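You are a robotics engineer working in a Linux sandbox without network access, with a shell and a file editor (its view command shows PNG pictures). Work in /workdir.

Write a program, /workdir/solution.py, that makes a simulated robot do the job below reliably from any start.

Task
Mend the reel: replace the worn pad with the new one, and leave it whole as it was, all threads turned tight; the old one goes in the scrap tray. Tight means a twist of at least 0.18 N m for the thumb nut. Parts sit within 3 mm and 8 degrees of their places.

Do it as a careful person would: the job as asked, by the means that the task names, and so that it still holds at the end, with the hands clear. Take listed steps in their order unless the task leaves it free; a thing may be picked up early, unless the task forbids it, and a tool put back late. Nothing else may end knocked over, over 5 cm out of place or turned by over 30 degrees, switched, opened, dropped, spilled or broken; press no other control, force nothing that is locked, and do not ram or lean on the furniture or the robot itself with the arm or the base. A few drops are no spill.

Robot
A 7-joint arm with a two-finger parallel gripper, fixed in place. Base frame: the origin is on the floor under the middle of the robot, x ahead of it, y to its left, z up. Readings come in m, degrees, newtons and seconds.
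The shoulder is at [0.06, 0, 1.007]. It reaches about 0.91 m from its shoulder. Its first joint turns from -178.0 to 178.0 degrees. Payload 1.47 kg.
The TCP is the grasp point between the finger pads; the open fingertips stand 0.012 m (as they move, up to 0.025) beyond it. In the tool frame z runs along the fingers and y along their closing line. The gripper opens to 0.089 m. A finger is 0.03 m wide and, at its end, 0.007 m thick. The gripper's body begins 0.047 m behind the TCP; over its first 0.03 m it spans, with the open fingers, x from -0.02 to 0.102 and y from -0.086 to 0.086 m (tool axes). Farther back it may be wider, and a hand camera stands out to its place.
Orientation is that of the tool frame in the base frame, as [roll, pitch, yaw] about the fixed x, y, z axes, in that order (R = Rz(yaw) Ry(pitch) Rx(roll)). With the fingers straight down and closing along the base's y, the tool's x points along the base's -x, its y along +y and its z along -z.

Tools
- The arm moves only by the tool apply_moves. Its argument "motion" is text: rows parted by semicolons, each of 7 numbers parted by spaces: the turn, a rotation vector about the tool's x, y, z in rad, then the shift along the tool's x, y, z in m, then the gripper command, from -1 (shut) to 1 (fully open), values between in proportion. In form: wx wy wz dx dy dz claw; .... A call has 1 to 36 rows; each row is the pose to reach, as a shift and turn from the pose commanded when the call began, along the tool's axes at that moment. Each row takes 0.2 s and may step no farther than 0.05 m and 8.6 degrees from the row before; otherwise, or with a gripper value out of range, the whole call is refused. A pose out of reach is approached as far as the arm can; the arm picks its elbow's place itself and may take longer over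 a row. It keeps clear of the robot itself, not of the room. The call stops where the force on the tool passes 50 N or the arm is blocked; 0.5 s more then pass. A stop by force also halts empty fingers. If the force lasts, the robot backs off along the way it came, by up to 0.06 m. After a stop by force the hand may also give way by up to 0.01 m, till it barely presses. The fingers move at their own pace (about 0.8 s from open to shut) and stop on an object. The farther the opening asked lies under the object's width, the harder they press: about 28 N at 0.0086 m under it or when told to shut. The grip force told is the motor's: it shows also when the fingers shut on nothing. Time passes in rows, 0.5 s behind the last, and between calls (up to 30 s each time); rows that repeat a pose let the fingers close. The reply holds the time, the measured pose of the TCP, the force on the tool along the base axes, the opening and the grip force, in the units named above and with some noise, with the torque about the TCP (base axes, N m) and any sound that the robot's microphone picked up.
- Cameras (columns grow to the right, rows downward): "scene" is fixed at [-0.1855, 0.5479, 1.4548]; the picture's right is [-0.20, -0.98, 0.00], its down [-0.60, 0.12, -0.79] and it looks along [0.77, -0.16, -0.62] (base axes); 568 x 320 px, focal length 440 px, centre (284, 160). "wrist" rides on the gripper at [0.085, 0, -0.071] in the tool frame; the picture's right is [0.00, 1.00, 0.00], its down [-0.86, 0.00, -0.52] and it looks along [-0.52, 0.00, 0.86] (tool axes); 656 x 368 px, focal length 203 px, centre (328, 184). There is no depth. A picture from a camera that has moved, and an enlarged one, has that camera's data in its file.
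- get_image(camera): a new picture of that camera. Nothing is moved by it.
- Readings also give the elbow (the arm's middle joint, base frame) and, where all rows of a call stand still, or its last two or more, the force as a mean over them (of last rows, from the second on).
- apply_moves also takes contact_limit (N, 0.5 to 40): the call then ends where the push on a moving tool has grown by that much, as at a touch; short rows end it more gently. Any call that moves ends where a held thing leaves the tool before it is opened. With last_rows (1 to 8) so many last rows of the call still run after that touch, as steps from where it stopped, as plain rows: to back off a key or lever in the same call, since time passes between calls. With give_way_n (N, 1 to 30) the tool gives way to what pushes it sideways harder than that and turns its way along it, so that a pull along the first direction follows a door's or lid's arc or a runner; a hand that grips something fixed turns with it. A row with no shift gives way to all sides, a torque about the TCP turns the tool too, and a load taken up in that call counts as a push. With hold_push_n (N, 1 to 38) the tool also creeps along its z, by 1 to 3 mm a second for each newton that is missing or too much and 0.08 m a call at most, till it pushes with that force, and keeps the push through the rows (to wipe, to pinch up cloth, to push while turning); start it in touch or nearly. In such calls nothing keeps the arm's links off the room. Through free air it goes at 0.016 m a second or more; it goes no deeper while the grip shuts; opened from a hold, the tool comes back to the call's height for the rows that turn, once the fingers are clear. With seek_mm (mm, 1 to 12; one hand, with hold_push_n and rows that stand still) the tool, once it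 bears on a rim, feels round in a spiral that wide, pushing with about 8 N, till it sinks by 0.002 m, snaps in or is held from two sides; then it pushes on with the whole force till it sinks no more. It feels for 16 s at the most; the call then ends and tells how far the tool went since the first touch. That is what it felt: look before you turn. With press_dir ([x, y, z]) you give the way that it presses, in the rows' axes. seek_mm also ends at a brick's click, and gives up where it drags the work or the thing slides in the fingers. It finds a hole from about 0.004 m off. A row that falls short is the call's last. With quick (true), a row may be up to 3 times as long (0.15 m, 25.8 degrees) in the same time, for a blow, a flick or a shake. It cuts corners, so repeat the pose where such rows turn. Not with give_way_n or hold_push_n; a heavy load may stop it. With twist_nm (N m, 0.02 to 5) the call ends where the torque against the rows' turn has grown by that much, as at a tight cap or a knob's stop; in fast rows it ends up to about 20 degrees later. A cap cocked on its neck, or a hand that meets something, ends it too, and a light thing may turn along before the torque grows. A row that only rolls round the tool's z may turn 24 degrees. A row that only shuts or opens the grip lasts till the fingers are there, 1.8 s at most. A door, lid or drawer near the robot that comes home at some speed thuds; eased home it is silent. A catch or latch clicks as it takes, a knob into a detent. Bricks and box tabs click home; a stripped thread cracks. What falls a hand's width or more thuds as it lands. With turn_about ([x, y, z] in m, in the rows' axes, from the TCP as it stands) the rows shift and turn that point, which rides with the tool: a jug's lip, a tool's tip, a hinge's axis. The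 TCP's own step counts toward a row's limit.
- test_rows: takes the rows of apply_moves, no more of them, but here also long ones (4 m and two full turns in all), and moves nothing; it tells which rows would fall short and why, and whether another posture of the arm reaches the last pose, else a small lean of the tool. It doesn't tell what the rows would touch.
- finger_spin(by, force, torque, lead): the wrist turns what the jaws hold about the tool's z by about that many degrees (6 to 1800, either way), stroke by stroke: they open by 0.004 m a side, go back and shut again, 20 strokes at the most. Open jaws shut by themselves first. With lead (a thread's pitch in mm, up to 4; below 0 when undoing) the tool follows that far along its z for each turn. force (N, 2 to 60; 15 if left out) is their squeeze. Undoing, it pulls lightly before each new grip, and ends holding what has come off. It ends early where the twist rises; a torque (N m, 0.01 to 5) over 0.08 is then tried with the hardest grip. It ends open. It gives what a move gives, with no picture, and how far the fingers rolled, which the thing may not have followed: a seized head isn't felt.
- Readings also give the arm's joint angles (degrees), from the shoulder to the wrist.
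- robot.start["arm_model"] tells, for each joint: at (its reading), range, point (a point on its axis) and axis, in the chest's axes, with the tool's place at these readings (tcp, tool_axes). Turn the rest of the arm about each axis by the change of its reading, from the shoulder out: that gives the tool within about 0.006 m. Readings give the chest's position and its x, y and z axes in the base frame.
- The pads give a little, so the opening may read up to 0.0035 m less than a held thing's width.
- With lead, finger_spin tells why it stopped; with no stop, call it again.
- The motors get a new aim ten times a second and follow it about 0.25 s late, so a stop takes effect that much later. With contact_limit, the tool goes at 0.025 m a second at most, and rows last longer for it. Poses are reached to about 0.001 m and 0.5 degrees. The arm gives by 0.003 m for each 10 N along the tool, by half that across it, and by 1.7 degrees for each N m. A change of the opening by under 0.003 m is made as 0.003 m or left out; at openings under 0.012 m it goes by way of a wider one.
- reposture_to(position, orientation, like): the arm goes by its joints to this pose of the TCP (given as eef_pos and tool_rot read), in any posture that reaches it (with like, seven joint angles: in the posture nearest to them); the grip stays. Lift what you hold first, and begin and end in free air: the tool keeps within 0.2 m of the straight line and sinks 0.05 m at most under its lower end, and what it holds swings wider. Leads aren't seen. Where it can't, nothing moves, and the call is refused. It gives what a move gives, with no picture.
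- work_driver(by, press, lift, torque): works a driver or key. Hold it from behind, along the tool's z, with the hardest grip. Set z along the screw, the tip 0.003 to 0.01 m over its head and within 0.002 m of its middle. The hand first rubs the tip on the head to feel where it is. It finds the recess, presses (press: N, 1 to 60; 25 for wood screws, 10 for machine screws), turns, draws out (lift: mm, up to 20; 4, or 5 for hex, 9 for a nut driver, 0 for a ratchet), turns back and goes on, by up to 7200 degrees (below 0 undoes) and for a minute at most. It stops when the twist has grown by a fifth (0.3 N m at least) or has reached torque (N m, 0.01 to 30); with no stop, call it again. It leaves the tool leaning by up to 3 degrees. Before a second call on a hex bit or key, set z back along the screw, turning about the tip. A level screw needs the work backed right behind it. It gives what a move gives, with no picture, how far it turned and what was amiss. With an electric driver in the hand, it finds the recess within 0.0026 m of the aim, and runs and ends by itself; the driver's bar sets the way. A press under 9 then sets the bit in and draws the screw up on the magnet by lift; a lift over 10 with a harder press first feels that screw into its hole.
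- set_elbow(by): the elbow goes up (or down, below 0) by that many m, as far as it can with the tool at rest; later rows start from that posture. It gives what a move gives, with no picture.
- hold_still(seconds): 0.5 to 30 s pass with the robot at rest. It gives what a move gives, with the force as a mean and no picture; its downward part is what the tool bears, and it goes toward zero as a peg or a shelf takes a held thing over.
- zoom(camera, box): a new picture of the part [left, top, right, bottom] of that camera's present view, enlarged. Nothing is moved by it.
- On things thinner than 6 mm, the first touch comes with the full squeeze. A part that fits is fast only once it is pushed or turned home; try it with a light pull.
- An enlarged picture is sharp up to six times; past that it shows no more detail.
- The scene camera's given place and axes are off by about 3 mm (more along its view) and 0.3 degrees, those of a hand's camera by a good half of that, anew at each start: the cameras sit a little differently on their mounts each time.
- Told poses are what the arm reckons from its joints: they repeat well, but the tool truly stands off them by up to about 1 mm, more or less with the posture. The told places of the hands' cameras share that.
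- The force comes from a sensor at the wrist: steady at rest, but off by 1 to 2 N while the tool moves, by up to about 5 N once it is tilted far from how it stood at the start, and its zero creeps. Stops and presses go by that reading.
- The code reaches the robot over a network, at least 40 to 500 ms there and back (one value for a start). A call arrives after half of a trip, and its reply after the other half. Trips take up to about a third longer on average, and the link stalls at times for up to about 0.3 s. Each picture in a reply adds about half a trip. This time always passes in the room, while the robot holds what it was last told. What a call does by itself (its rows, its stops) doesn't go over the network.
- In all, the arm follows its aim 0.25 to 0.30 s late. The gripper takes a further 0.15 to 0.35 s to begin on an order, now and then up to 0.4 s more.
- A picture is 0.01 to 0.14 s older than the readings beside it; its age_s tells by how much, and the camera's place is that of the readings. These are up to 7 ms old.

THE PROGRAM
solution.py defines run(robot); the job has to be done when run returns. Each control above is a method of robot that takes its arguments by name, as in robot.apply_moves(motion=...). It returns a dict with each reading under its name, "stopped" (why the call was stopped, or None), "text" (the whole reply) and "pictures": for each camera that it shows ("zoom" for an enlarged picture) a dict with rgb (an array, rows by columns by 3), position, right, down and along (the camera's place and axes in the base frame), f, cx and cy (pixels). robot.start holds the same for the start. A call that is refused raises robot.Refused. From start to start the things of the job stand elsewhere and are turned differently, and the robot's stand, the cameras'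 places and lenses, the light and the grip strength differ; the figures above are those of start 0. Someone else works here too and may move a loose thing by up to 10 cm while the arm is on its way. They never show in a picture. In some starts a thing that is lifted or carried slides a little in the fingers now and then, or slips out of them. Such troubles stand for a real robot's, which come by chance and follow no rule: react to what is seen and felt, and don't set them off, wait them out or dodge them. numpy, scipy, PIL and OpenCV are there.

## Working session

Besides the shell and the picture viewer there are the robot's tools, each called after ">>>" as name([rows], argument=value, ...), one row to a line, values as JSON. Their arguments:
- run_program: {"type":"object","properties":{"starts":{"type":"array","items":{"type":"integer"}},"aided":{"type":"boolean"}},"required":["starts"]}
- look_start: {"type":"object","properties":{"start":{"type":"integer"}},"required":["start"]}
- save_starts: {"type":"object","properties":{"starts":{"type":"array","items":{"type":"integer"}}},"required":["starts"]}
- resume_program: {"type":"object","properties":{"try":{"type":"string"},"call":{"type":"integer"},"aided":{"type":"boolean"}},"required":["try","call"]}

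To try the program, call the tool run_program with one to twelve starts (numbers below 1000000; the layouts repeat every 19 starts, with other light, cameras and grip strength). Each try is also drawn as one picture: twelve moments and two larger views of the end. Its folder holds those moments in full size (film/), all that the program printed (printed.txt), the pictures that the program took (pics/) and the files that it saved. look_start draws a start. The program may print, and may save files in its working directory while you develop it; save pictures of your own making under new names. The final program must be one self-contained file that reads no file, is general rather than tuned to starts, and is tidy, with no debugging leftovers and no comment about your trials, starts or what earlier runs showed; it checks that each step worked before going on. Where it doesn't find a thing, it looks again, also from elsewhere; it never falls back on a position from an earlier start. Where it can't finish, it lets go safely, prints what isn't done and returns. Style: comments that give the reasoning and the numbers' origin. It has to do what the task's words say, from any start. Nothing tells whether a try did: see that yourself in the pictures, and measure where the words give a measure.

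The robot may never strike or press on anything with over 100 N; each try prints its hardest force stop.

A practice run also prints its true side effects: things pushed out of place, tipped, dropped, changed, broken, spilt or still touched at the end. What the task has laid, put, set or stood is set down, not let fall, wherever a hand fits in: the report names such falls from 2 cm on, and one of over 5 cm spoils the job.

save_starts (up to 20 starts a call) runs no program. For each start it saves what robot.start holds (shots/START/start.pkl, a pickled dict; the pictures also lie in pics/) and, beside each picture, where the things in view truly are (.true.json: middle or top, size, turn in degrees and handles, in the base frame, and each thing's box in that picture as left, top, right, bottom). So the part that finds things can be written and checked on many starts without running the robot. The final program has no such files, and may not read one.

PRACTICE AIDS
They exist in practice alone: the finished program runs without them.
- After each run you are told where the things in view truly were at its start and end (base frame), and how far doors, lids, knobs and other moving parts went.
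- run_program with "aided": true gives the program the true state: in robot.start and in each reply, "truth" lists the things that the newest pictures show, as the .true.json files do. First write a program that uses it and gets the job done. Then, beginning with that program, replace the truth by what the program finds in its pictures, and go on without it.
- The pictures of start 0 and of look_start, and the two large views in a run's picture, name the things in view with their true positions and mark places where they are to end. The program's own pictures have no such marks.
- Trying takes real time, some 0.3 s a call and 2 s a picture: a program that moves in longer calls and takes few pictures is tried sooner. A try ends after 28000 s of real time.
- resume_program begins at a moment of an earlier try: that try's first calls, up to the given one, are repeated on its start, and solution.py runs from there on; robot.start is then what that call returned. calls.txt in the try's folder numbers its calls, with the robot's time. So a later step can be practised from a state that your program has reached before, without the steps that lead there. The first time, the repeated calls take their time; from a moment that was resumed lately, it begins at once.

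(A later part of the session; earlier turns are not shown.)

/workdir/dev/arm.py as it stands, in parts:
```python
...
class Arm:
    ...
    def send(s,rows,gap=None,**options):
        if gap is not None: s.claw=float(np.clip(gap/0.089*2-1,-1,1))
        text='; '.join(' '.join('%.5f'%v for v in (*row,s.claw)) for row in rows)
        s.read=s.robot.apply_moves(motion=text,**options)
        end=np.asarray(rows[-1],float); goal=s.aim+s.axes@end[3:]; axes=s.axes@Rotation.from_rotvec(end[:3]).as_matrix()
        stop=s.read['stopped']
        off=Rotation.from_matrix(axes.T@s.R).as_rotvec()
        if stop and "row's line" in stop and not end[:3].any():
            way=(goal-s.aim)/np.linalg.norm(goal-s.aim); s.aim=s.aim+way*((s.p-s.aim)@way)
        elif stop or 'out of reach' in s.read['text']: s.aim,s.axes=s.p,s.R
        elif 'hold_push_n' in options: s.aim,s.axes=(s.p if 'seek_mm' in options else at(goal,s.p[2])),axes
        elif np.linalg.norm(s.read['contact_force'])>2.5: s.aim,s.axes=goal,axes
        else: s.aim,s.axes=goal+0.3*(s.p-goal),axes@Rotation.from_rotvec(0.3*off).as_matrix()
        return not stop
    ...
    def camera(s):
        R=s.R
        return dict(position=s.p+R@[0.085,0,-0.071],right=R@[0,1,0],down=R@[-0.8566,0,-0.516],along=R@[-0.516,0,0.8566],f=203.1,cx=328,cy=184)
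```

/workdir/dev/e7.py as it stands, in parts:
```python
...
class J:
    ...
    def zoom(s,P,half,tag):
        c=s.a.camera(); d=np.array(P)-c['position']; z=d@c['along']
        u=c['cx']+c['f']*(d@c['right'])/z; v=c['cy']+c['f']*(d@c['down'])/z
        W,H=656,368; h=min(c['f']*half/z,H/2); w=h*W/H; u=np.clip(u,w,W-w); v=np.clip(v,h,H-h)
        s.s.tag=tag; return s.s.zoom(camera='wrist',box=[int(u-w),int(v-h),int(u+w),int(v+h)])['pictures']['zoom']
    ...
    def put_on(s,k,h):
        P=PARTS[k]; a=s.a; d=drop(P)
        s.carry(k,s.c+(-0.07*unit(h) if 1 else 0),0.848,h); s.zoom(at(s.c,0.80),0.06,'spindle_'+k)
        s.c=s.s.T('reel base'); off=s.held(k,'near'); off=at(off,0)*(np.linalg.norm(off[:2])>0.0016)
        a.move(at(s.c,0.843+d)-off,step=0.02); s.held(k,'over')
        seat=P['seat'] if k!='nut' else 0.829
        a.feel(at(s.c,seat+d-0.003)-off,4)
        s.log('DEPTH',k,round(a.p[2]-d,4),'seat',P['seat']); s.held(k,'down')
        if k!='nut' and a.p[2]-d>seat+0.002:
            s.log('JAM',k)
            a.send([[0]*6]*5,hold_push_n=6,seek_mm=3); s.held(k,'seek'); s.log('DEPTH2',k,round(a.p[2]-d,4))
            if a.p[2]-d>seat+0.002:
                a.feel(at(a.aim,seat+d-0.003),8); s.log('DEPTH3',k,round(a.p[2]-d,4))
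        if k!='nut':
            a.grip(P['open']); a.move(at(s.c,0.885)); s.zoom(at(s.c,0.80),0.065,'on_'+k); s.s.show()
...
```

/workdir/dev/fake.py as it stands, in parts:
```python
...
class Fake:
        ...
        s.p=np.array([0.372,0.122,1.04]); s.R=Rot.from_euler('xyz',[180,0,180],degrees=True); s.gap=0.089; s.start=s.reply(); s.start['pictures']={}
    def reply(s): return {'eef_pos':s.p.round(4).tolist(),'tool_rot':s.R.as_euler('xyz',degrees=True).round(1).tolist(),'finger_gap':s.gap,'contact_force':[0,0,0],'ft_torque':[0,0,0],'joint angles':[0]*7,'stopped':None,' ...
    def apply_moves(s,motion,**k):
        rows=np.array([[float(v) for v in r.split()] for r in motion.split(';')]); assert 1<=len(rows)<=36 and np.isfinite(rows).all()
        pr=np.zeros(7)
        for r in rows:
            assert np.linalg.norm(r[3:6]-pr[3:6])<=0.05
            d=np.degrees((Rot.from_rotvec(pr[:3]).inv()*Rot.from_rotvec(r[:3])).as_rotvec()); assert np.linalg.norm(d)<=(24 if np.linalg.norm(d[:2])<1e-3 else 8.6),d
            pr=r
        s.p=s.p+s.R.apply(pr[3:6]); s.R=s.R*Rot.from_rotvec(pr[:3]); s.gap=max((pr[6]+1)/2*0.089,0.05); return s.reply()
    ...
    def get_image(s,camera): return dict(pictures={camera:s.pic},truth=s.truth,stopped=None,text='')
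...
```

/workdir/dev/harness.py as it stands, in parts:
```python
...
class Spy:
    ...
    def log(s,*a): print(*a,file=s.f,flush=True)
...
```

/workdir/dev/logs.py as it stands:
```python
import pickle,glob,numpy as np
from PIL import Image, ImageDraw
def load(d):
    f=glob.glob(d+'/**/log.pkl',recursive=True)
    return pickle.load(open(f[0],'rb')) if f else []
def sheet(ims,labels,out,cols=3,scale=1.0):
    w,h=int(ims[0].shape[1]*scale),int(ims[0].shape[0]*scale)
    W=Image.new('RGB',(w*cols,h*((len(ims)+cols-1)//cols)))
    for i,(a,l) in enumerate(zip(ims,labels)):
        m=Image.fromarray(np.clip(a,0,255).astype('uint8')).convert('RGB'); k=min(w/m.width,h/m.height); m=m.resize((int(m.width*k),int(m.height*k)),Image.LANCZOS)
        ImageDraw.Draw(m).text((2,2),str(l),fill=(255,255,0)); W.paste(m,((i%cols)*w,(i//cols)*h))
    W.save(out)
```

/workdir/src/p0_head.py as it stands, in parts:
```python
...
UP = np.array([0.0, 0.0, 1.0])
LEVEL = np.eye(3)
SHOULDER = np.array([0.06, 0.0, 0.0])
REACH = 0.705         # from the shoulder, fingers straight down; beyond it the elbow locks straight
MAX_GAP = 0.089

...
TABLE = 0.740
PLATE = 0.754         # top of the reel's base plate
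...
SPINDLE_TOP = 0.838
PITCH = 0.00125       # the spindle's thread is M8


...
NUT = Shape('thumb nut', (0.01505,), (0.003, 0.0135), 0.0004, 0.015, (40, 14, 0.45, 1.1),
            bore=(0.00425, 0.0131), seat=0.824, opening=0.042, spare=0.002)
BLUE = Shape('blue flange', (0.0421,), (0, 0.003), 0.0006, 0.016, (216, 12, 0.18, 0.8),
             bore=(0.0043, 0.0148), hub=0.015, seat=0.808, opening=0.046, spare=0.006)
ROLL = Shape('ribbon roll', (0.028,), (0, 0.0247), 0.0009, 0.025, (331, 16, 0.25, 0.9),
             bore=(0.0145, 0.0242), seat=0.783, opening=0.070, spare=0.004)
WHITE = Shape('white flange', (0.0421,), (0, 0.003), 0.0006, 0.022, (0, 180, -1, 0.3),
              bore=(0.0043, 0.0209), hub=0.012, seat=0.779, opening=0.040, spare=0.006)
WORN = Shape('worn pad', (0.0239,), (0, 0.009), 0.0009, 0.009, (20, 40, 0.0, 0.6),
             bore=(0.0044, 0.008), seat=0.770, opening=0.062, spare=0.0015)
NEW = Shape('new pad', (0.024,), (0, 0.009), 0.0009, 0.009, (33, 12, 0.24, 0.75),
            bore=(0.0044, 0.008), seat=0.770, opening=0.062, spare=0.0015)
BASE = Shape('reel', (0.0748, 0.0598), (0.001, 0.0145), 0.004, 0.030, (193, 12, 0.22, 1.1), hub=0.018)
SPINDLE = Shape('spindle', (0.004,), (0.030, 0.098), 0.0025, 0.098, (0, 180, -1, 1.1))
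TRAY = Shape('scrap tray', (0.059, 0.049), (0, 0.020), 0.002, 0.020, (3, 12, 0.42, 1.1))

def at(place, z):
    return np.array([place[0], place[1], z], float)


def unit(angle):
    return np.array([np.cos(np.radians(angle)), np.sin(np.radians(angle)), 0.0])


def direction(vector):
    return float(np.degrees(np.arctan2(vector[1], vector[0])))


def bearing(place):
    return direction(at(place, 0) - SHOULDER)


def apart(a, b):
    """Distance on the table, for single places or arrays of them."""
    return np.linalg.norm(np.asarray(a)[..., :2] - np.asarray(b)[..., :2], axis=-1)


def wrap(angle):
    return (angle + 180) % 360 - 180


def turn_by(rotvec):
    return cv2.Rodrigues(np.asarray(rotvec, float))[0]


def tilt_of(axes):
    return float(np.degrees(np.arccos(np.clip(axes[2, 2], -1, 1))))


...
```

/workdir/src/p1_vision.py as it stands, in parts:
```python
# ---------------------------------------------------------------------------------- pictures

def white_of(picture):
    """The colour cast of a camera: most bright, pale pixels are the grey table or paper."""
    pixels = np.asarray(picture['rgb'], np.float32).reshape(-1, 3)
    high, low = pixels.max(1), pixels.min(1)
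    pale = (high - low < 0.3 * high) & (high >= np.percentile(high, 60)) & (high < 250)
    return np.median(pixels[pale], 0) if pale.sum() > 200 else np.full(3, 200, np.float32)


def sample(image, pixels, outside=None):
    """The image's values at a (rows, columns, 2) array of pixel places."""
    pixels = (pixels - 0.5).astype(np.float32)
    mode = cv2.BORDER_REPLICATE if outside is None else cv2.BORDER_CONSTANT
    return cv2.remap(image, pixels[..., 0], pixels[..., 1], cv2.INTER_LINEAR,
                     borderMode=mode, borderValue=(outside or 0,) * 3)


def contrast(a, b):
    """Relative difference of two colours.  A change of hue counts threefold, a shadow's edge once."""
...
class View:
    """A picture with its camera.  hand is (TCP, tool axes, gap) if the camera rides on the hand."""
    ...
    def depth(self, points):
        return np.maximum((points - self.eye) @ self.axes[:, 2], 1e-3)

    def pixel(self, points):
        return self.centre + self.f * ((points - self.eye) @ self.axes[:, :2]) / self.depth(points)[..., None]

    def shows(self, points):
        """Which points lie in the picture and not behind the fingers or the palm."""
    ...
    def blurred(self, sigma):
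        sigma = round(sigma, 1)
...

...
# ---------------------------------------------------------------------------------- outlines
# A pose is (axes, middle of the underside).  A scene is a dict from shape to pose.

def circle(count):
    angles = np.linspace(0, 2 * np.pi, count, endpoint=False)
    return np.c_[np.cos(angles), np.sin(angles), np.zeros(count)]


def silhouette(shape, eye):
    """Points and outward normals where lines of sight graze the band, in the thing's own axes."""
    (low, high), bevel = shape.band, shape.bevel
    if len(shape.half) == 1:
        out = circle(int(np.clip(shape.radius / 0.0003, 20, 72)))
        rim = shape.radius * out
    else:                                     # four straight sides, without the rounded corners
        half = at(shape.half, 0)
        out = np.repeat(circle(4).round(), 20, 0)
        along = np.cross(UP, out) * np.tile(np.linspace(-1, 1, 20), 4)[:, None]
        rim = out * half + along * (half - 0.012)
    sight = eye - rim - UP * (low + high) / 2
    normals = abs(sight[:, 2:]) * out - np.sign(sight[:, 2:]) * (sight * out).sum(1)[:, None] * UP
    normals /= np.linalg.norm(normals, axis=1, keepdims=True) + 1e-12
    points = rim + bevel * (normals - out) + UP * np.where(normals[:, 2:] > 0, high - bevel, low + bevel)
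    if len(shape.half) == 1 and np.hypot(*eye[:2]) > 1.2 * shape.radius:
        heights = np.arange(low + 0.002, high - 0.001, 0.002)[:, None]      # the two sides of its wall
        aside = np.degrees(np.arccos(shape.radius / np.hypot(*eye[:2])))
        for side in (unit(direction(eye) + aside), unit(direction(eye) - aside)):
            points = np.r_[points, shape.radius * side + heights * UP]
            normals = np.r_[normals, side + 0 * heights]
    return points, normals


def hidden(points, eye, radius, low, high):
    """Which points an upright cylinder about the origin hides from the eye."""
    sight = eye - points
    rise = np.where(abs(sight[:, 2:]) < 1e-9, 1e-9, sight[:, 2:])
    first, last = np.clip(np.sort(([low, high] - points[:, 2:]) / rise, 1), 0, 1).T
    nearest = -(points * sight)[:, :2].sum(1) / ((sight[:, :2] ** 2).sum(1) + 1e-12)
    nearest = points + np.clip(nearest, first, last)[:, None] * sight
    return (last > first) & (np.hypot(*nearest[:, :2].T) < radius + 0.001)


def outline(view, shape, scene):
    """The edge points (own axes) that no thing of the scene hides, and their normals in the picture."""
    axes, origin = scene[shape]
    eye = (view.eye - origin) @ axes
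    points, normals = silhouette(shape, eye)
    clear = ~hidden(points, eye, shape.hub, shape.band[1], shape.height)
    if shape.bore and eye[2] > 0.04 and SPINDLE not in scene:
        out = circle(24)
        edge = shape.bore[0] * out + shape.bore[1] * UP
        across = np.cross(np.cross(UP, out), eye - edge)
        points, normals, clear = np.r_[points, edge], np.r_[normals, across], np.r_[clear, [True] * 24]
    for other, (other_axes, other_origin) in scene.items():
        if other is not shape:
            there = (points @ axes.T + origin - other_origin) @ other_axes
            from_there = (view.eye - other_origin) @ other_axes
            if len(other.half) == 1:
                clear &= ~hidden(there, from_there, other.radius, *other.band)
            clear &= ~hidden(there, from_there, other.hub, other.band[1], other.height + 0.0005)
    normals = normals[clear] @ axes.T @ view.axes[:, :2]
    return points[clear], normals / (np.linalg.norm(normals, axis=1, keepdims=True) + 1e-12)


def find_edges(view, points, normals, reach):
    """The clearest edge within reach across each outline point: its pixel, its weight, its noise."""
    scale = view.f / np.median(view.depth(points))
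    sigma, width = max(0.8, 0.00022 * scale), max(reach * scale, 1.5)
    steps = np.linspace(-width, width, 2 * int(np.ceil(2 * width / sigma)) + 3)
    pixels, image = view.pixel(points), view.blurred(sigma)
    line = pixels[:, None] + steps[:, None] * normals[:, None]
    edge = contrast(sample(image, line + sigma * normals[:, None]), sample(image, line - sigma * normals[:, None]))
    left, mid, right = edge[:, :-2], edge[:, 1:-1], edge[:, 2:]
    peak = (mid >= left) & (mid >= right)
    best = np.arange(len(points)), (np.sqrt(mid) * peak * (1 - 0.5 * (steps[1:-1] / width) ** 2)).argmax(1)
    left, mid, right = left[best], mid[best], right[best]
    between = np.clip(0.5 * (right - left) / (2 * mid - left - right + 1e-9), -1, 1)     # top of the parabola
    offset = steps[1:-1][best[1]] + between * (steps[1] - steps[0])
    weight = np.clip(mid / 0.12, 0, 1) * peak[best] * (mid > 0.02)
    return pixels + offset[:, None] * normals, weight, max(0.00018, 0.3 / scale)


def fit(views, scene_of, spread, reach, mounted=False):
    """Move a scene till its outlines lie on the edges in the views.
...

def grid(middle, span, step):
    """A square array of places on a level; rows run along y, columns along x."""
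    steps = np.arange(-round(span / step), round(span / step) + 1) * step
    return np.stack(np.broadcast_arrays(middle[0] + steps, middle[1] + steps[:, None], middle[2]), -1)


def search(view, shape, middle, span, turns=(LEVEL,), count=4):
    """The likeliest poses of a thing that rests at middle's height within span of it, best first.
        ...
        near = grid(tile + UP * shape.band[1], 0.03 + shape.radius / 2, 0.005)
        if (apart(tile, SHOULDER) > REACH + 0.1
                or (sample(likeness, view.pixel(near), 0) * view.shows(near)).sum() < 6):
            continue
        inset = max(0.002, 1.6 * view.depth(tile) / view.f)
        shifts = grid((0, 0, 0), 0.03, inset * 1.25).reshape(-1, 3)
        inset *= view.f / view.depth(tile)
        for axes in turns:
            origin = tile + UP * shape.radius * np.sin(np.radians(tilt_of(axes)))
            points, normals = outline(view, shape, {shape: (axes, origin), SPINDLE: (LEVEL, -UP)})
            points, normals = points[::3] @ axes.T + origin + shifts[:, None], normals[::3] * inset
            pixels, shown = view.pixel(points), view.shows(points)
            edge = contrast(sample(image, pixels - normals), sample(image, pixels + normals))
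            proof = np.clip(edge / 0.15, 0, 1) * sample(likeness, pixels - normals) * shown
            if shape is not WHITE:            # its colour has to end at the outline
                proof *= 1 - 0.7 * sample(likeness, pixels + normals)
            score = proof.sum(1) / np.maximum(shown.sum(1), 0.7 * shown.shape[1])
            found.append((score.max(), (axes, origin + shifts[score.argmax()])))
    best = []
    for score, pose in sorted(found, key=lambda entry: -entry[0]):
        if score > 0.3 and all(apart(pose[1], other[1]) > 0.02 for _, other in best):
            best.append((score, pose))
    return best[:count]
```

```bash
cd /workdir/src; python - <<'E'
s=open('p1_vision.py').read()
old=s[s.index("def outline(view"):s.index("def find_edges")]
new='''def outline(view, shape, scene, bore=True):
    """The edge points (own axes) that no thing of the scene hides, and their normals in the picture."""
    axes, origin = scene[shape]
    eye = (view.eye - origin) @ axes
    points, normals = silhouette(shape, eye)
    clear = ~hidden(points, eye, shape.hub, shape.band[1], shape.height)
    if bore and shape.bore and eye[2] > 0.04:
        out = circle(24)
        edge = shape.bore[0] * out + shape.bore[1] * UP
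        across = np.cross(np.cross(UP, out), eye - edge)
        points, normals, clear = np.r_[points, edge], np.r_[normals, across], np.r_[clear, [True] * 24]
    for other, (other_axes, other_origin) in scene.items():
        if other is not shape:
            there = (points @ axes.T + origin - other_origin) @ other_axes
            from_there = (view.eye - other_origin) @ other_axes
            if len(other.half) == 1:
                clear &= ~hidden(there, from_there, other.radius, *other.band)
            clear &= ~hidden(there, from_there, other.hub, other.band[1], other.height + 0.0005)
    normals = normals[clear] @ axes.T @ view.axes[:, :2]
    return points[clear], normals / (np.linalg.norm(normals, axis=1, keepdims=True) + 1e-12)


'''
s=s.replace(old,new)
s=s.replace('''    """Which points an upright cylinder about the origin hides from the eye."""
    sight''','''    """Which points an upright cylinder about the origin hides from the eye."""
    if not radius:
        return np.zeros(len(points), bool)
    sight''')
s=s.replace("{shape: (axes, origin), SPINDLE: (LEVEL, -UP)})","{shape: (axes, origin)}, bore=False)")
s=s.replace('''            edge = contrast(sample(image, pixels - normals), sample(image, pixels + normals))
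            proof = np.clip(edge / 0.15, 0, 1) * sample(likeness, pixels - normals) * shown
            if shape is not WHITE:            # its colour has to end at the outline
                proof *= 1 - 0.7 * sample(likeness, pixels + normals)
''','''            inside, outside = sample(image, pixels - normals), sample(image, pixels + normals)
            proof = np.clip(contrast(inside, outside) / 0.15, 0, 1) * sample(likeness, pixels - normals) * shown
            if shape is WHITE:                # it has the table's colour, but is brighter
                proof *= inside.sum(-1) > outside.sum(-1)
            elif shape is not WORN:           # a clear colour has to end at the outline
                proof *= 1 - 0.7 * sample(likeness, pixels + normals)
''')
s=s.replace('''def grid(middle, span, step):
    """A square array of places on a level; rows run along y, columns along x."""
    steps = np.arange(-round(span / step), round(span / step) + 1) * step
    return np.stack(np.broadcast_arrays(middle[0] + steps, middle[1] + steps[:, None], middle[2]), -1)


''','')
s=s.replace('''def circle(count):
    angles = np.linspace(0, 2 * np.pi, count, endpoint=False)
    return np.c_[np.cos(angles), np.sin(angles), np.zeros(count)]


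''','')
s=s.replace("origin = tile + UP * shape.radius * np.sin(np.radians(tilt_of(axes)))","origin = tile + UP * sag(shape, axes)")
s=s.replace("# A pose is (axes, middle of the underside).  A scene is a dict from shape to pose.\n","")
open('p1_vision.py','w').write(s)
s=open('p0_head.py').read()
s=s[:s.index("def at(place, z):")]+'''class Trouble(Exception):
    """A step did not work."""


class Slipped(Trouble):
    """The part is no longer in the fingers."""


# ---------------------------------------------------------------------------------- geometry
# A pose is (axes, middle of the underside).  A scene is a dict from shape to pose.

'''+s[s.index("def at(place, z):"):]+'''def circle(count):
    angles = np.linspace(0, 2 * np.pi, count, endpoint=False)
    return np.c_[np.cos(angles), np.sin(angles), np.zeros(count)]


def grid(middle, span, step):
    """A square array of places on a level; rows run along y, columns along x."""
    steps = np.arange(-round(span / step), round(span / step) + 1) * step
    return np.stack(np.broadcast_arrays(middle[0] + steps, middle[1] + steps[:, None], middle[2]), -1)


def sag(shape, axes):
    """How far the lowest point of a tilted thing lies under the middle of its underside."""
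    return shape.radius * np.hypot(*axes[:2, 2]) + shape.height * max(0.0, -axes[2, 2])


def covers(shape, pose, points, margin):
    """Which points lie over or under a thing, or within margin of it."""
    axes, origin = pose
    if len(shape.half) == 1:
        return apart(points, origin + axes[:, 2] * shape.band[1] / 2) < shape.radius + margin
    return (abs((points - origin) @ axes[:, :2]) < np.add(shape.half, margin)).all(-1)


def tilts(angles, count, sweep=360):
    """Attitudes that are tilted by these angles toward count directions."""
    return [turn_by(np.radians(angle) * unit(sweep * i / count)) for angle in angles for i in range(count)]


YAWS = [turn_by(UP * np.radians(yaw)) for yaw in range(0, 180, 6)]


'''
s=s.replace("REACH = 0.705         # from the shoulder, fingers straight down; beyond it the elbow locks straight\n",
"""REACH = 0.712         # from the shoulder to the wrist, 0.01 short of where the elbow locks straight
HAND = 0.246          # from the wrist to the TCP
""").replace("SHOULDER = np.array([0.06, 0.0, 0.0])","SHOULDER = np.array([0.06, 0.0, 1.007])")
s=s.replace("PITCH = 0.00125       # the spindle's thread is M8\n","""THREAD_START = 0.8315  # underside of the nut where the thread lets go of it
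PITCH = 0.00125       # the thread is M8

HOVER = 0.885         # TCP of the empty hand: the fingertips pass 0.02 over the reel
OVERLOOK = 1.06       # TCP for a view of the whole table, with the fingertips above the leaflet
CARRY_HIGH = 0.852    # underside of a part: clears the spindle even if the part slides by 0.01
CARRY_LOW = 0.787     # the same over the tray and the parked parts, so that a fall stays short

SIDE = 157            # the last joint lets the hand turn this far either way from its bearing
STROKE = 315          # within that range, and a whole number of the nut's eight flats
TIGHT = 0.33          # N m; 0.18 is asked, the reading wavers by 0.05, the reel spins from 0.45
""")
open('p0_head.py','w').write(s)
E
cat > p2_table.py <<'E'
# ---------------------------------------------------------------------------------- the table

class Table:
    """A map of the table round the reel: where it is bare, and where something tall may stand."""
    CELL, SPAN = 0.003, 0.54

    def __init__(self, reel):
        self.places = grid(at(reel, TABLE), self.SPAN, self.CELL)
        self.beside_reel = abs(apart(self.places, reel) - 0.15) < 0.05
        self.bare = np.zeros(self.places.shape[:2], bool)       # in any picture so far
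        self.harmless = apart(self.places, reel) < 0.125        # the things of the job, and the floor
        self.colour = None

    def add(self, view):
        """Bare table is the smooth, evenly coloured stretch that reaches up to the reel."""
        image = np.log(view.blurred(1.0) + 8)     # in logarithms a shadow changes all channels alike
        slope = np.hypot(cv2.Sobel(image, -1, 1, 0), cv2.Sobel(image, -1, 0, 1)).max(-1) / 8
        pixels = view.pixel(self.places)
        smooth = view.shows(self.places) & (sample(slope, pixels) < 0.03)
        colour = sample(image, pixels)
        if self.colour is None:
            if (smooth & self.beside_reel).sum() < 100:
                return
            self.colour = np.median(colour[smooth & self.beside_reel], 0)
        change = colour - self.colour
        shade = change.mean(-1)
        plain = smooth & (np.linalg.norm(change - shade[..., None], axis=-1) < 0.16) & (shade > -0.9)
        count, labels = cv2.connectedComponents(cv2.erode(plain.astype(np.uint8), None), connectivity=4)
        votes = np.bincount(labels[self.beside_reel | self.bare], minlength=count)
        if count > 1 and votes[1:].max() > 0:
            self.bare |= labels == votes[1:].argmax() + 1
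        # Between the robot and the nearest bare place in each direction there is only floor.
        offset = self.places - SHOULDER
        ray = np.degrees(np.arctan2(offset[..., 1], offset[..., 0])).astype(int)
        radius, nearest = apart(self.places, SHOULDER), np.full(361, np.inf)
        np.minimum.at(nearest, ray[self.bare], radius[self.bare])
        self.harmless |= (radius < nearest[ray]) & (nearest[ray] < 0.6)

    def note(self, shape, pose):
        self.harmless |= covers(shape, pose, self.places, 0.03)

    def lookup(self, layer, points):
        cells = np.round((points - self.places[0, 0])[..., :2] / self.CELL).astype(int)
        column, row = np.moveaxis(np.clip(cells, 0, len(layer) - 1), -1, 0)
        return layer[row, column]

    def cluttered(self, points):
        return ~self.lookup(self.bare | self.harmless, points)

    def surrounds(self, shape, place):
        """True things lie on the table; the parts drawn on the leaflet have paper round them."""
        return self.cluttered(place + circle(24) * (shape.radius + 0.025)).mean() < 0.6

    def room(self, layer):
        """For every third cell, the distance to the nearest cell outside the layer."""
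        distance = cv2.distanceTransform(np.pad(layer, 1).astype(np.uint8), cv2.DIST_L2, 5)
        return self.CELL * distance[1:-1:3, 1:-1:3].ravel()

    def spots(self, parts, scene):
        """A place to park each part: near the reel, with room for the fingers and the hand."""
        bare = self.bare.copy()
        for shape, pose in scene.items():
            bare &= ~covers(shape, pose, self.places, 0.022 if shape in (NEW, NUT, ROLL) else 0.004)
        places, room = self.places[::3, ::3].reshape(-1, 3), self.room(bare)
        from_reel, radius = apart(places, scene[BASE][1]), apart(places, SHOULDER)
        # The palm reaches 0.1 to the side, and the arm is best not stretched.
        cost = (from_reel + 4 * np.maximum(0, 0.1 - self.room(self.bare | self.harmless))
                + 2 * np.maximum(0, radius - 0.61) + 2 * np.maximum(0, 0.07 - self.room(self.bare)))
        allowed = (from_reel > 0.14) & (radius > 0.28) & (radius < 0.665)
        need = {part: max(part.radius, part.opening / 2 + 0.010) for part in parts}
        plans = []
        for order in itertools.permutations(parts):
            plan = {}
            for part in order:
                free = allowed & (room > need[part] + 0.006)
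                for other, index in plan.items():
                    distance = max(need[part] + other.radius, need[other] + part.radius) + 0.018
                    free &= apart(places, places[index]) > distance
                if free.any():
                    plan[part] = np.where(free, cost, np.inf).argmin()
            if len(plan) == len(parts):
                plans.append(plan)
        if not plans:
            raise Trouble('there is no bare place for the ' + ' and the '.join(part.name for part in parts))
        best = min(plans, key=lambda plan: cost[list(plan.values())].sum())
        return {part: places[index] for part, index in best.items()}


E
cat > p3_arm.py <<'E'
# ---------------------------------------------------------------------------------- the arm

def hand_axes(heading, lean=0.0):
    """Fingers down, the camera's side toward heading; a lean above zero raises that side."""
    return Rotation.from_euler('yxz', [lean, 180, heading], degrees=True).as_matrix()


def overreach(tcp, axes):
    return np.linalg.norm(tcp - HAND * axes[:, 2] - SHOULDER) - REACH


def within_reach(tcp):
    """The place, drawn toward the robot as far as a hand that points down needs it."""
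    radius = np.sqrt(REACH ** 2 - (tcp[2] + HAND - SHOULDER[2]) ** 2)
    return tcp - unit(bearing(tcp)) * max(0.0, apart(tcp, SHOULDER) - radius)


class Arm:
    """Moves in the base frame, and takes pictures with the wrist camera."""

    def __init__(self, robot):
        self.robot, self.reply = robot, robot.start
        self.aim, self.aim_axes = self.tcp, self.axes       # the commanded pose, which rows start from
        self.opening = self.gap
        self.part = None                                    # what the fingers hold
        self.white = white_of(robot.start['pictures']['wrist'])
        self.mount = np.zeros(6)
        self.lens = self.view(robot.start['pictures']['wrist'])

    @property
    def tcp(self):
        return np.array(self.reply['eef_pos'], float)

    @property
    def axes(self):
        return Rotation.from_euler('xyz', self.reply['tool_rot'], degrees=True).as_matrix()

    @property
    def gap(self):
        return self.reply['finger_gap']

    @property
    def heading(self):
        """Counted on from the bearing, so that turning between two headings avoids the joint's stop."""
        return bearing(self.aim) + wrap(direction(self.aim_axes[:, 1]) + 90 - bearing(self.aim))

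    @property
    def lean(self):
        return float(np.degrees(np.arctan2(self.aim_axes[2, 0], -self.aim_axes[2, 2])))

    def view(self, picture):
        return View(picture, self.white, (self.tcp, self.axes, self.gap), self.mount)

    def look(self, points=None):
        """A new picture; enlarged round the given points, if any."""
        if points is None:
            return self.view(self.robot.get_image(camera='wrist')['pictures']['wrist'])
        tcp, axes, _ = self.lens.hand
        pixels = self.lens.pixel((points - self.tcp) @ self.axes @ axes.T + tcp)
        size = np.array(self.lens.rgb.shape[1::-1])
        low, high = np.clip(pixels.min(0), 0, size), np.clip(pixels.max(0), 0, size)
        half = size / 2 * np.clip(((high - low) / size).max(), 1 / 6, 1)
        middle = np.clip((low + high) / 2, half, size - half)
        box = [int(round(v)) for v in (*(middle - half), *(middle + half))]
        return self.view(self.robot.zoom(camera='wrist', box=box)['pictures']['zoom'])

    def send(self, rows, gap=None, **options):
        """Run rows of (turn, shift) in tool axes.  Returns whether they ran to their end."""
        if gap is not None:
            self.opening = gap
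        claw = np.clip(2 * self.opening / MAX_GAP - 1, -1, 1)
        motion = '; '.join(' '.join('%.5f' % value for value in (*row, claw)) for row in rows)
        goal, axes = self.aim + self.aim_axes @ rows[-1][3:], self.aim_axes @ turn_by(rows[-1][:3])
        self.reply = self.robot.apply_moves(motion=motion, **options)
        stop, short = self.reply['stopped'] or '', 'out of reach' in self.reply['text']
        if "row's line" in stop and not np.any(rows[-1][:3]):       # a touch leaves the aim on its line
            way = (goal - self.aim) / np.linalg.norm(goal - self.aim)
            self.aim = self.aim + way * ((self.tcp - self.aim) @ way)
        elif stop or short:
            self.aim, self.aim_axes = self.tcp, self.axes
        elif 'hold_push_n' in options:
            self.aim, self.aim_axes = self.tcp if 'seek_mm' in options else at(goal, self.tcp[2]), axes
        elif np.linalg.norm(self.reply['contact_force']) > 2.5:     # a load holds the arm off its aim
            self.aim, self.aim_axes = goal, axes
        else:                                 # let the readings keep this reckoning from drifting
            self.aim = goal + 0.3 * (self.tcp - goal)
            self.aim_axes = axes @ turn_by(0.3 * Rotation.from_matrix(axes.T @ self.axes).as_rotvec())
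        if self.part and (self.gap < 0.25 * self.part.height + 0.004 or 'left the tool' in stop):
            part, self.part = self.part, None
            raise Slipped('the %s slipped out of the fingers' % part.name)
        return not (stop or short)

    def move(self, *places, heading=None, lean=0.0, step=0.04, **options):
        """Go through free air along straight lines, turning evenly on the way."""
        path = np.array([self.aim, *places])
        along = np.r_[0, np.cumsum(np.linalg.norm(np.diff(path, axis=0), axis=1) + 1e-6)]
        first = np.array([self.heading, self.lean])
        turn = np.array([first[0] if heading is None else heading, lean]) - first
        per_row = min(step / along[-1], 7.5 / (np.linalg.norm(turn) + 1e-6))    # a row may turn 8.6 degrees
        along /= along[-1]
        shares = np.concatenate([np.linspace(a, b, int(np.ceil((b - a) / per_row)) + 1)[1:]
                                 for a, b in zip(along, along[1:])])
        most = 36 if abs(turn[0]) < 170 else 22         # a rotation vector has to stay under half a turn
        for batch in np.array_split(shares, int(np.ceil(len(shares) / most))):
            rows = []
            for share in batch:
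                place = np.array([np.interp(share, along, values) for values in path.T])
                axes = hand_axes(*(first + share * turn))
                rows.append([*Rotation.from_matrix(self.aim_axes.T @ axes).as_rotvec(),
                             *((place - self.aim) @ self.aim_axes)])
            if not self.send(rows, **options):
                if self.reply['stopped']:
                    raise Trouble('the hand met something on its way')
                return self.reposture(path[-1], hand_axes(*(first + turn)))

    def reposture(self, place, axes):
        """Where rows fall short, another posture of the arm may reach the pose."""
        if np.linalg.norm(place - self.tcp) < 0.004 and tilt_of(axes.T @ self.axes) < 2:
            return
        try:
            self.reply = self.robot.reposture_to(
                position=at(place, max(place[2], self.tcp[2], HOVER + 0.02)).tolist(),
                orientation=Rotation.from_matrix(axes).as_euler('xyz', degrees=True).tolist(),
                like=self.reply['joint angles'][:3] + [60] + self.reply['joint angles'][4:])
            self.aim, self.aim_axes = self.tcp, self.axes
        except self.robot.Refused:
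            pass
        raise Trouble('the arm fell short of a place')

    def rise(self, height=HOVER, **options):
        if self.aim[2] < height - 0.002:
            self.move(within_reach(at(self.aim, height)), lean=self.lean, **options)

    def feel(self, place, force):
        """Go slowly toward a place.  Returns whether the tool met that force on the way."""
        shift = (place - self.aim) @ self.aim_axes
        count = int(np.clip(np.ceil(np.linalg.norm(shift) / 0.004), 2, 36))
        return not self.send([[0, 0, 0, *(shift * i / count)] for i in range(1, count + 1)], contact_limit=force)

    def grip(self, gap):
        self.send([[0.0] * 6], gap=gap)

    def release(self, gap):
        self.part = None
        self.grip(gap)

    def turn(self, angle, sink=0.0, gap=None, step=22.6, **options):
        """Roll about the tool's axis (above zero screws in), after setting the fingers if asked."""
        count = int(np.ceil(abs(angle) / step))
        rows = [[0, 0, np.radians(angle) * i / count, 0, 0, sink * i / count]
                for i in range(gap is None, count + 1)]
        return self.send(rows, gap=gap, **options)

    def wiggle(self, radius):
        """From a touch, circle outward with a light push (1 mm is 3 N), so that a bore finds its peg."""
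        rows = [[0, 0, 0, *(radius * min(1, i / 16) * unit(45 * i))[:2], 0.001] for i in range(1, 25)]
        self.send(rows + [[0, 0, 0, 0, 0, 0.001]])


E
cat > p4_job.py <<'E'
# ---------------------------------------------------------------------------------- seeing

FLIP = np.diag([1.0, -1.0, -1.0])     # a held part's axes in the tool's: its top looks at the palm
FOUND = 0.6                           # share of an outline that has to lie on edges; true things give 0.8


def cage(shape, pose, margin):
    """Points round a thing, to aim an enlarged picture at."""
    ring = circle(12) * (shape.radius + margin)
    return np.r_[ring - UP * margin, ring + UP * (shape.band[1] + margin)] @ pose[0].T + pose[1]


class Bench:
    """What is known of the things, and the ways to look at them."""

    def __init__(self, robot):
        self.arm = Arm(robot)
        self.stack = [WORN, WHITE, ROLL, BLUE, NUT]     # what is on the spindle, from below
        self.poses = {}                                 # of all things but the held one
        self.hold = None                                # pose of the held part in the tool's frame
        self.table = None

    @property
    def reel(self):
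        return self.poses[BASE][1]

    @property
    def held(self):
        """The held part's pose."""
        return self.arm.axes @ self.hold[0], self.arm.tcp + self.arm.axes @ self.hold[1]

    @property
    def underside(self):
        return self.held[1][2] - sag(self.arm.part, self.held[0])

    def others(self, shapes):
        """The rest of the things, which may hide these."""
        scene = {shape: pose for shape, pose in self.poses.items() if shape not in shapes}
        return {**scene, self.arm.part: self.held} if self.arm.part else scene

    def fit_reel(self, views, pose, reach, top=0.0003, mounted=False):
        """Measure the base and the stack on it; top is how far the top part's height is in doubt."""
        heights = [self.poses[part][1][2] if part in self.poses else part.seat for part in self.stack]
        # The parts have 0.3 mm of play on the spindle, the roll has 1 mm on the hub.
        play = [0.001 if part is ROLL else 0.0003 for part in self.stack for _ in 'xy']
        spread = [0.002] * 3 + [0.004] * 3 if mounted else []       # the camera's stated errors
        rest = {self.arm.part: self.held} if self.arm.part else {}

        def scene_of(x):
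            x = x[len(spread):]
            base = turn_by(UP * x[2]) @ pose[0], pose[1] + at(x, 0)
            scene = {BASE: base, SPINDLE: base}
            for i, part in enumerate(self.stack):
                lift = x[3] if part is self.stack[-1] else 0
                scene[part] = LEVEL, base[1] + at(x[4 + 2 * i:], heights[i] + lift - TABLE)
            return {**scene, **rest}

        x, met = fit(views, scene_of, spread + [0.004, 0.004, 0.06, top] + play, reach, mounted)
        if met[BASE] >= FOUND:
            self.poses.update({shape: pose for shape, pose in scene_of(x).items() if shape not in rest})
            if mounted:
                self.arm.mount = x[:6]
        return met

    def see_reel(self, top=0.0003):
        """Measure the reel anew; it is loose, so it is searched for if it isn't where it was."""
        points = np.r_[cage(BASE, self.poses[BASE], -0.02), [at(self.reel, SPINDLE_TOP + 0.02)]]
        met = self.fit_reel([self.arm.look(points)], self.poses[BASE], 0.004, top)
        if met[BASE] >= FOUND:
            return met
        for higher in (False, True):
            view = self.overlook(self.reel) if higher else self.arm.look()
            for _, pose in search(view, BASE, self.reel, 0.12, YAWS):
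                if self.fit_reel([view], pose, 0.008)[BASE] >= FOUND:
                    raise Trouble('the reel has been moved')
        raise Trouble('the reel is not to be seen')

    def see_held(self):
        """Measure how the part sits in the fingers.  Returns whether it was seen there."""
        arm, part, (axes, origin) = self.arm, self.arm.part, self.hold
        view, tcp, tool = arm.look(cage(part, self.held, 0.008)), arm.tcp, arm.axes
        results = []
        # The fingers fix it along their closing line; it may slide along them, and swing between them.
        for slide in ((0, 0), (0, 0.003), (0.002, 0), (-0.002, 0), (0, 0.006), (0, 0.009), (0, -0.003)):
            def hold_of(x, start=origin + [slide[0], 0, slide[1]]):
                return turn_by([x[3], x[4], 0]) @ axes, start + x[:3]

            x, met = fit([view], lambda x: {part: (tool @ hold_of(x)[0], tcp + tool @ hold_of(x)[1])},
                         [0.002, 0.001, 0.002, 0.01, 0.03], 0.003)
            results.append((met[part], hold_of(x)))
            if met[part] > 0.85:
                break
        share, hold = max(results, key=lambda result: result[0])
        if share >= FOUND:
            self.hold = hold
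        return share >= FOUND

    def recognise(self, view, shape, guesses, least=FOUND):
        """The poses at which a thing's outline fits, from (score, pose) guesses; best first."""
        found, rest = [], self.others([shape])
        for score, (axes, origin) in guesses:
            near = {other: pose for other, pose in rest.items() if apart(pose[1], origin) < 0.07}
            firm = axes[2, 2] > 0.9999                  # a level thing rests at a known height
            loose = [0.0003, 0.003, 0.003] if firm else [0.006, 0.12, 0.12]

            def pose_of(x):
                return turn_by([x[4], x[5], x[2]]) @ axes, origin + x[[0, 1, 3]]

            x, met = fit([view], lambda x: {shape: pose_of(x), **near}, [0.004, 0.004, 0.05] + loose,
                         max(0.003 if firm else 0.006, 3 * view.depth(origin) / view.f))
            if met[shape] >= least and score >= 0.45:
                pose = pose_of(x * [1, 1, 1, 0, 0, 0]) if firm else pose_of(x)
                found.append((met[shape] + score, pose))
        return [pose for _, pose in sorted(found, key=lambda entry: -entry[0])]

    def candidates(self, view, shape, middle, span, least=FOUND):
        """Where a thing may be in a view: lying flat, or else as a fall may have left it."""
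        def on_table(guesses):
            return [guess for guess in guesses if self.table.surrounds(shape, guess[1][1])]

        flat = search(view, shape, at(middle, TABLE), span, YAWS if shape is TRAY else [LEVEL])
        yield from self.recognise(view, shape, on_table(flat), max(least, 0.7))
        if shape is TRAY:
            return
        attitudes = [LEVEL] + tilts((12, 24, 36), 8) + ([] if shape.hub else tilts((90,), 12, 180))
        guesses = search(view, shape, at(middle, TABLE), span, attitudes)
        tops = [part.seat + part.band[1] for part in self.stack[-1:]]
        for height in (PLATE, shape.seat, 0.820, THREAD_START, *tops):   # 0.820: the spindle has a ledge
            guesses += search(view, shape, at(self.reel, height), 0.06, attitudes[:9], count=1)
        guesses = [(score, (tilts((1,), 1)[0] @ axes, origin)) for score, (axes, origin) in on_table(guesses)]
        yield from self.recognise(view, shape, guesses, least)

    def overlook(self, place):
        """A view from high up, with the camera on the robot's side of the place, looking outward."""
        arm = self.arm
        arm.rise(0.93 if arm.part else HOVER)
        arm.move(within_reach(at(place, OVERLOOK) - 0.14 * unit(bearing(place))), heading=bearing(place) + 155)
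        view = arm.look()
        if self.table:
            self.table.add(view)
        return view

    def hunt(self, shape, middle):
        """Candidates for a thing's pose from one overlook after another."""
        aside = unit(bearing(self.reel) + 90)
        for place in (middle, self.reel - 0.15 * aside, self.reel + 0.15 * aside, self.reel - 0.32 * aside):
            view = self.overlook(place)
            yield from itertools.islice(self.candidates(view, shape, place, 0.42, 0.45), 3)

    def find_reel(self):
        """The fixed camera suggests where to look first; then the wrist camera sweeps round."""
        arm, picture = self.arm, self.arm.robot.start['pictures']['scene']
        places = [place for place, _ in self.reels_in(View(picture, white_of(picture)))]
        front = bearing(arm.tcp)
        places += [SHOULDER + 0.5 * unit(front + turn) for turn in (0, 40, 80, 40, 0, -40, -80)]
        for place in places:
            picture = self.overlook(place)
            arm.white = picture.white = white_of({'rgb': picture.rgb})
            for place, axes in self.reels_in(picture):
                met = self.fit_reel([picture], (axes, place), 0.008)
                if met[BASE] >= FOUND:
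                    return
        raise Trouble('the reel was not found')

    @staticmethod
    def reels_in(view):
        """Blue discs with a teal plate under them, as (place, plate's axes); best first."""
        found = []
        for disc, (_, place) in search(view, BLUE, at(SHOULDER, BLUE.seat), 0.78):
            for plate, (axes, middle) in search(view, BASE, at(place, TABLE), 0, YAWS, count=1):
                found.append((disc + plate - 10 * apart(place, middle), at(place, TABLE), axes))
        return [entry[1:] for entry in sorted(found, key=lambda entry: -entry[0])]

    def survey(self):
        """Map the table from two sides, since the fingers hide some of it; find the pad and the tray."""
        self.table = Table(self.reel)
        aside = 0.08 * unit(bearing(self.reel) + 90)
        views = [self.overlook(self.reel - aside), self.overlook(self.reel + aside)]
        for shape in (NEW, TRAY):
            guesses = [(score, pose, view) for view in views for score, pose in
                       search(view, shape, self.reel, 0.48, YAWS if shape is TRAY else [LEVEL])
                       if score > 0.55 and self.table.surrounds(shape, pose[1])]
            guesses = [pose for _, pose, _ in sorted(guesses, key=lambda guess: -guess[0])]
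            pose = next(itertools.chain(guesses, self.hunt(shape, self.reel)), None)
            if pose is None:
                raise Trouble('the %s was not found' % shape.name)
            self.poses[shape] = pose
            self.table.note(shape, pose)

    def calibrate(self):
        """See the reel from four headings: it stays put, so what seems to move is the camera's error."""
        arm = self.arm
        for height in (0.95, 0.90):
            arm.move(within_reach(at(self.reel, height)), heading=bearing(self.reel) + SIDE)
            if height > 0.9:
                self.see_reel()
        points = np.r_[cage(BLUE, self.poses[BLUE], 0.012), cage(NUT, self.poses[NUT], 0.005)]
        views = [arm.look(points)]
        for _ in range(3):
            arm.turn(2 * SIDE / 3)
            views.append(arm.look(points))
        met = self.fit_reel(views, self.poses[BASE], 0.006, mounted=True)
        if min(met[BASE], met[BLUE]) < FOUND:
            raise Trouble('the views of the reel do not agree')


E
cd ..; python -c "
import sys; sys.path.insert(0,'dev')
from lib import *"
```

```text
(no output)
```

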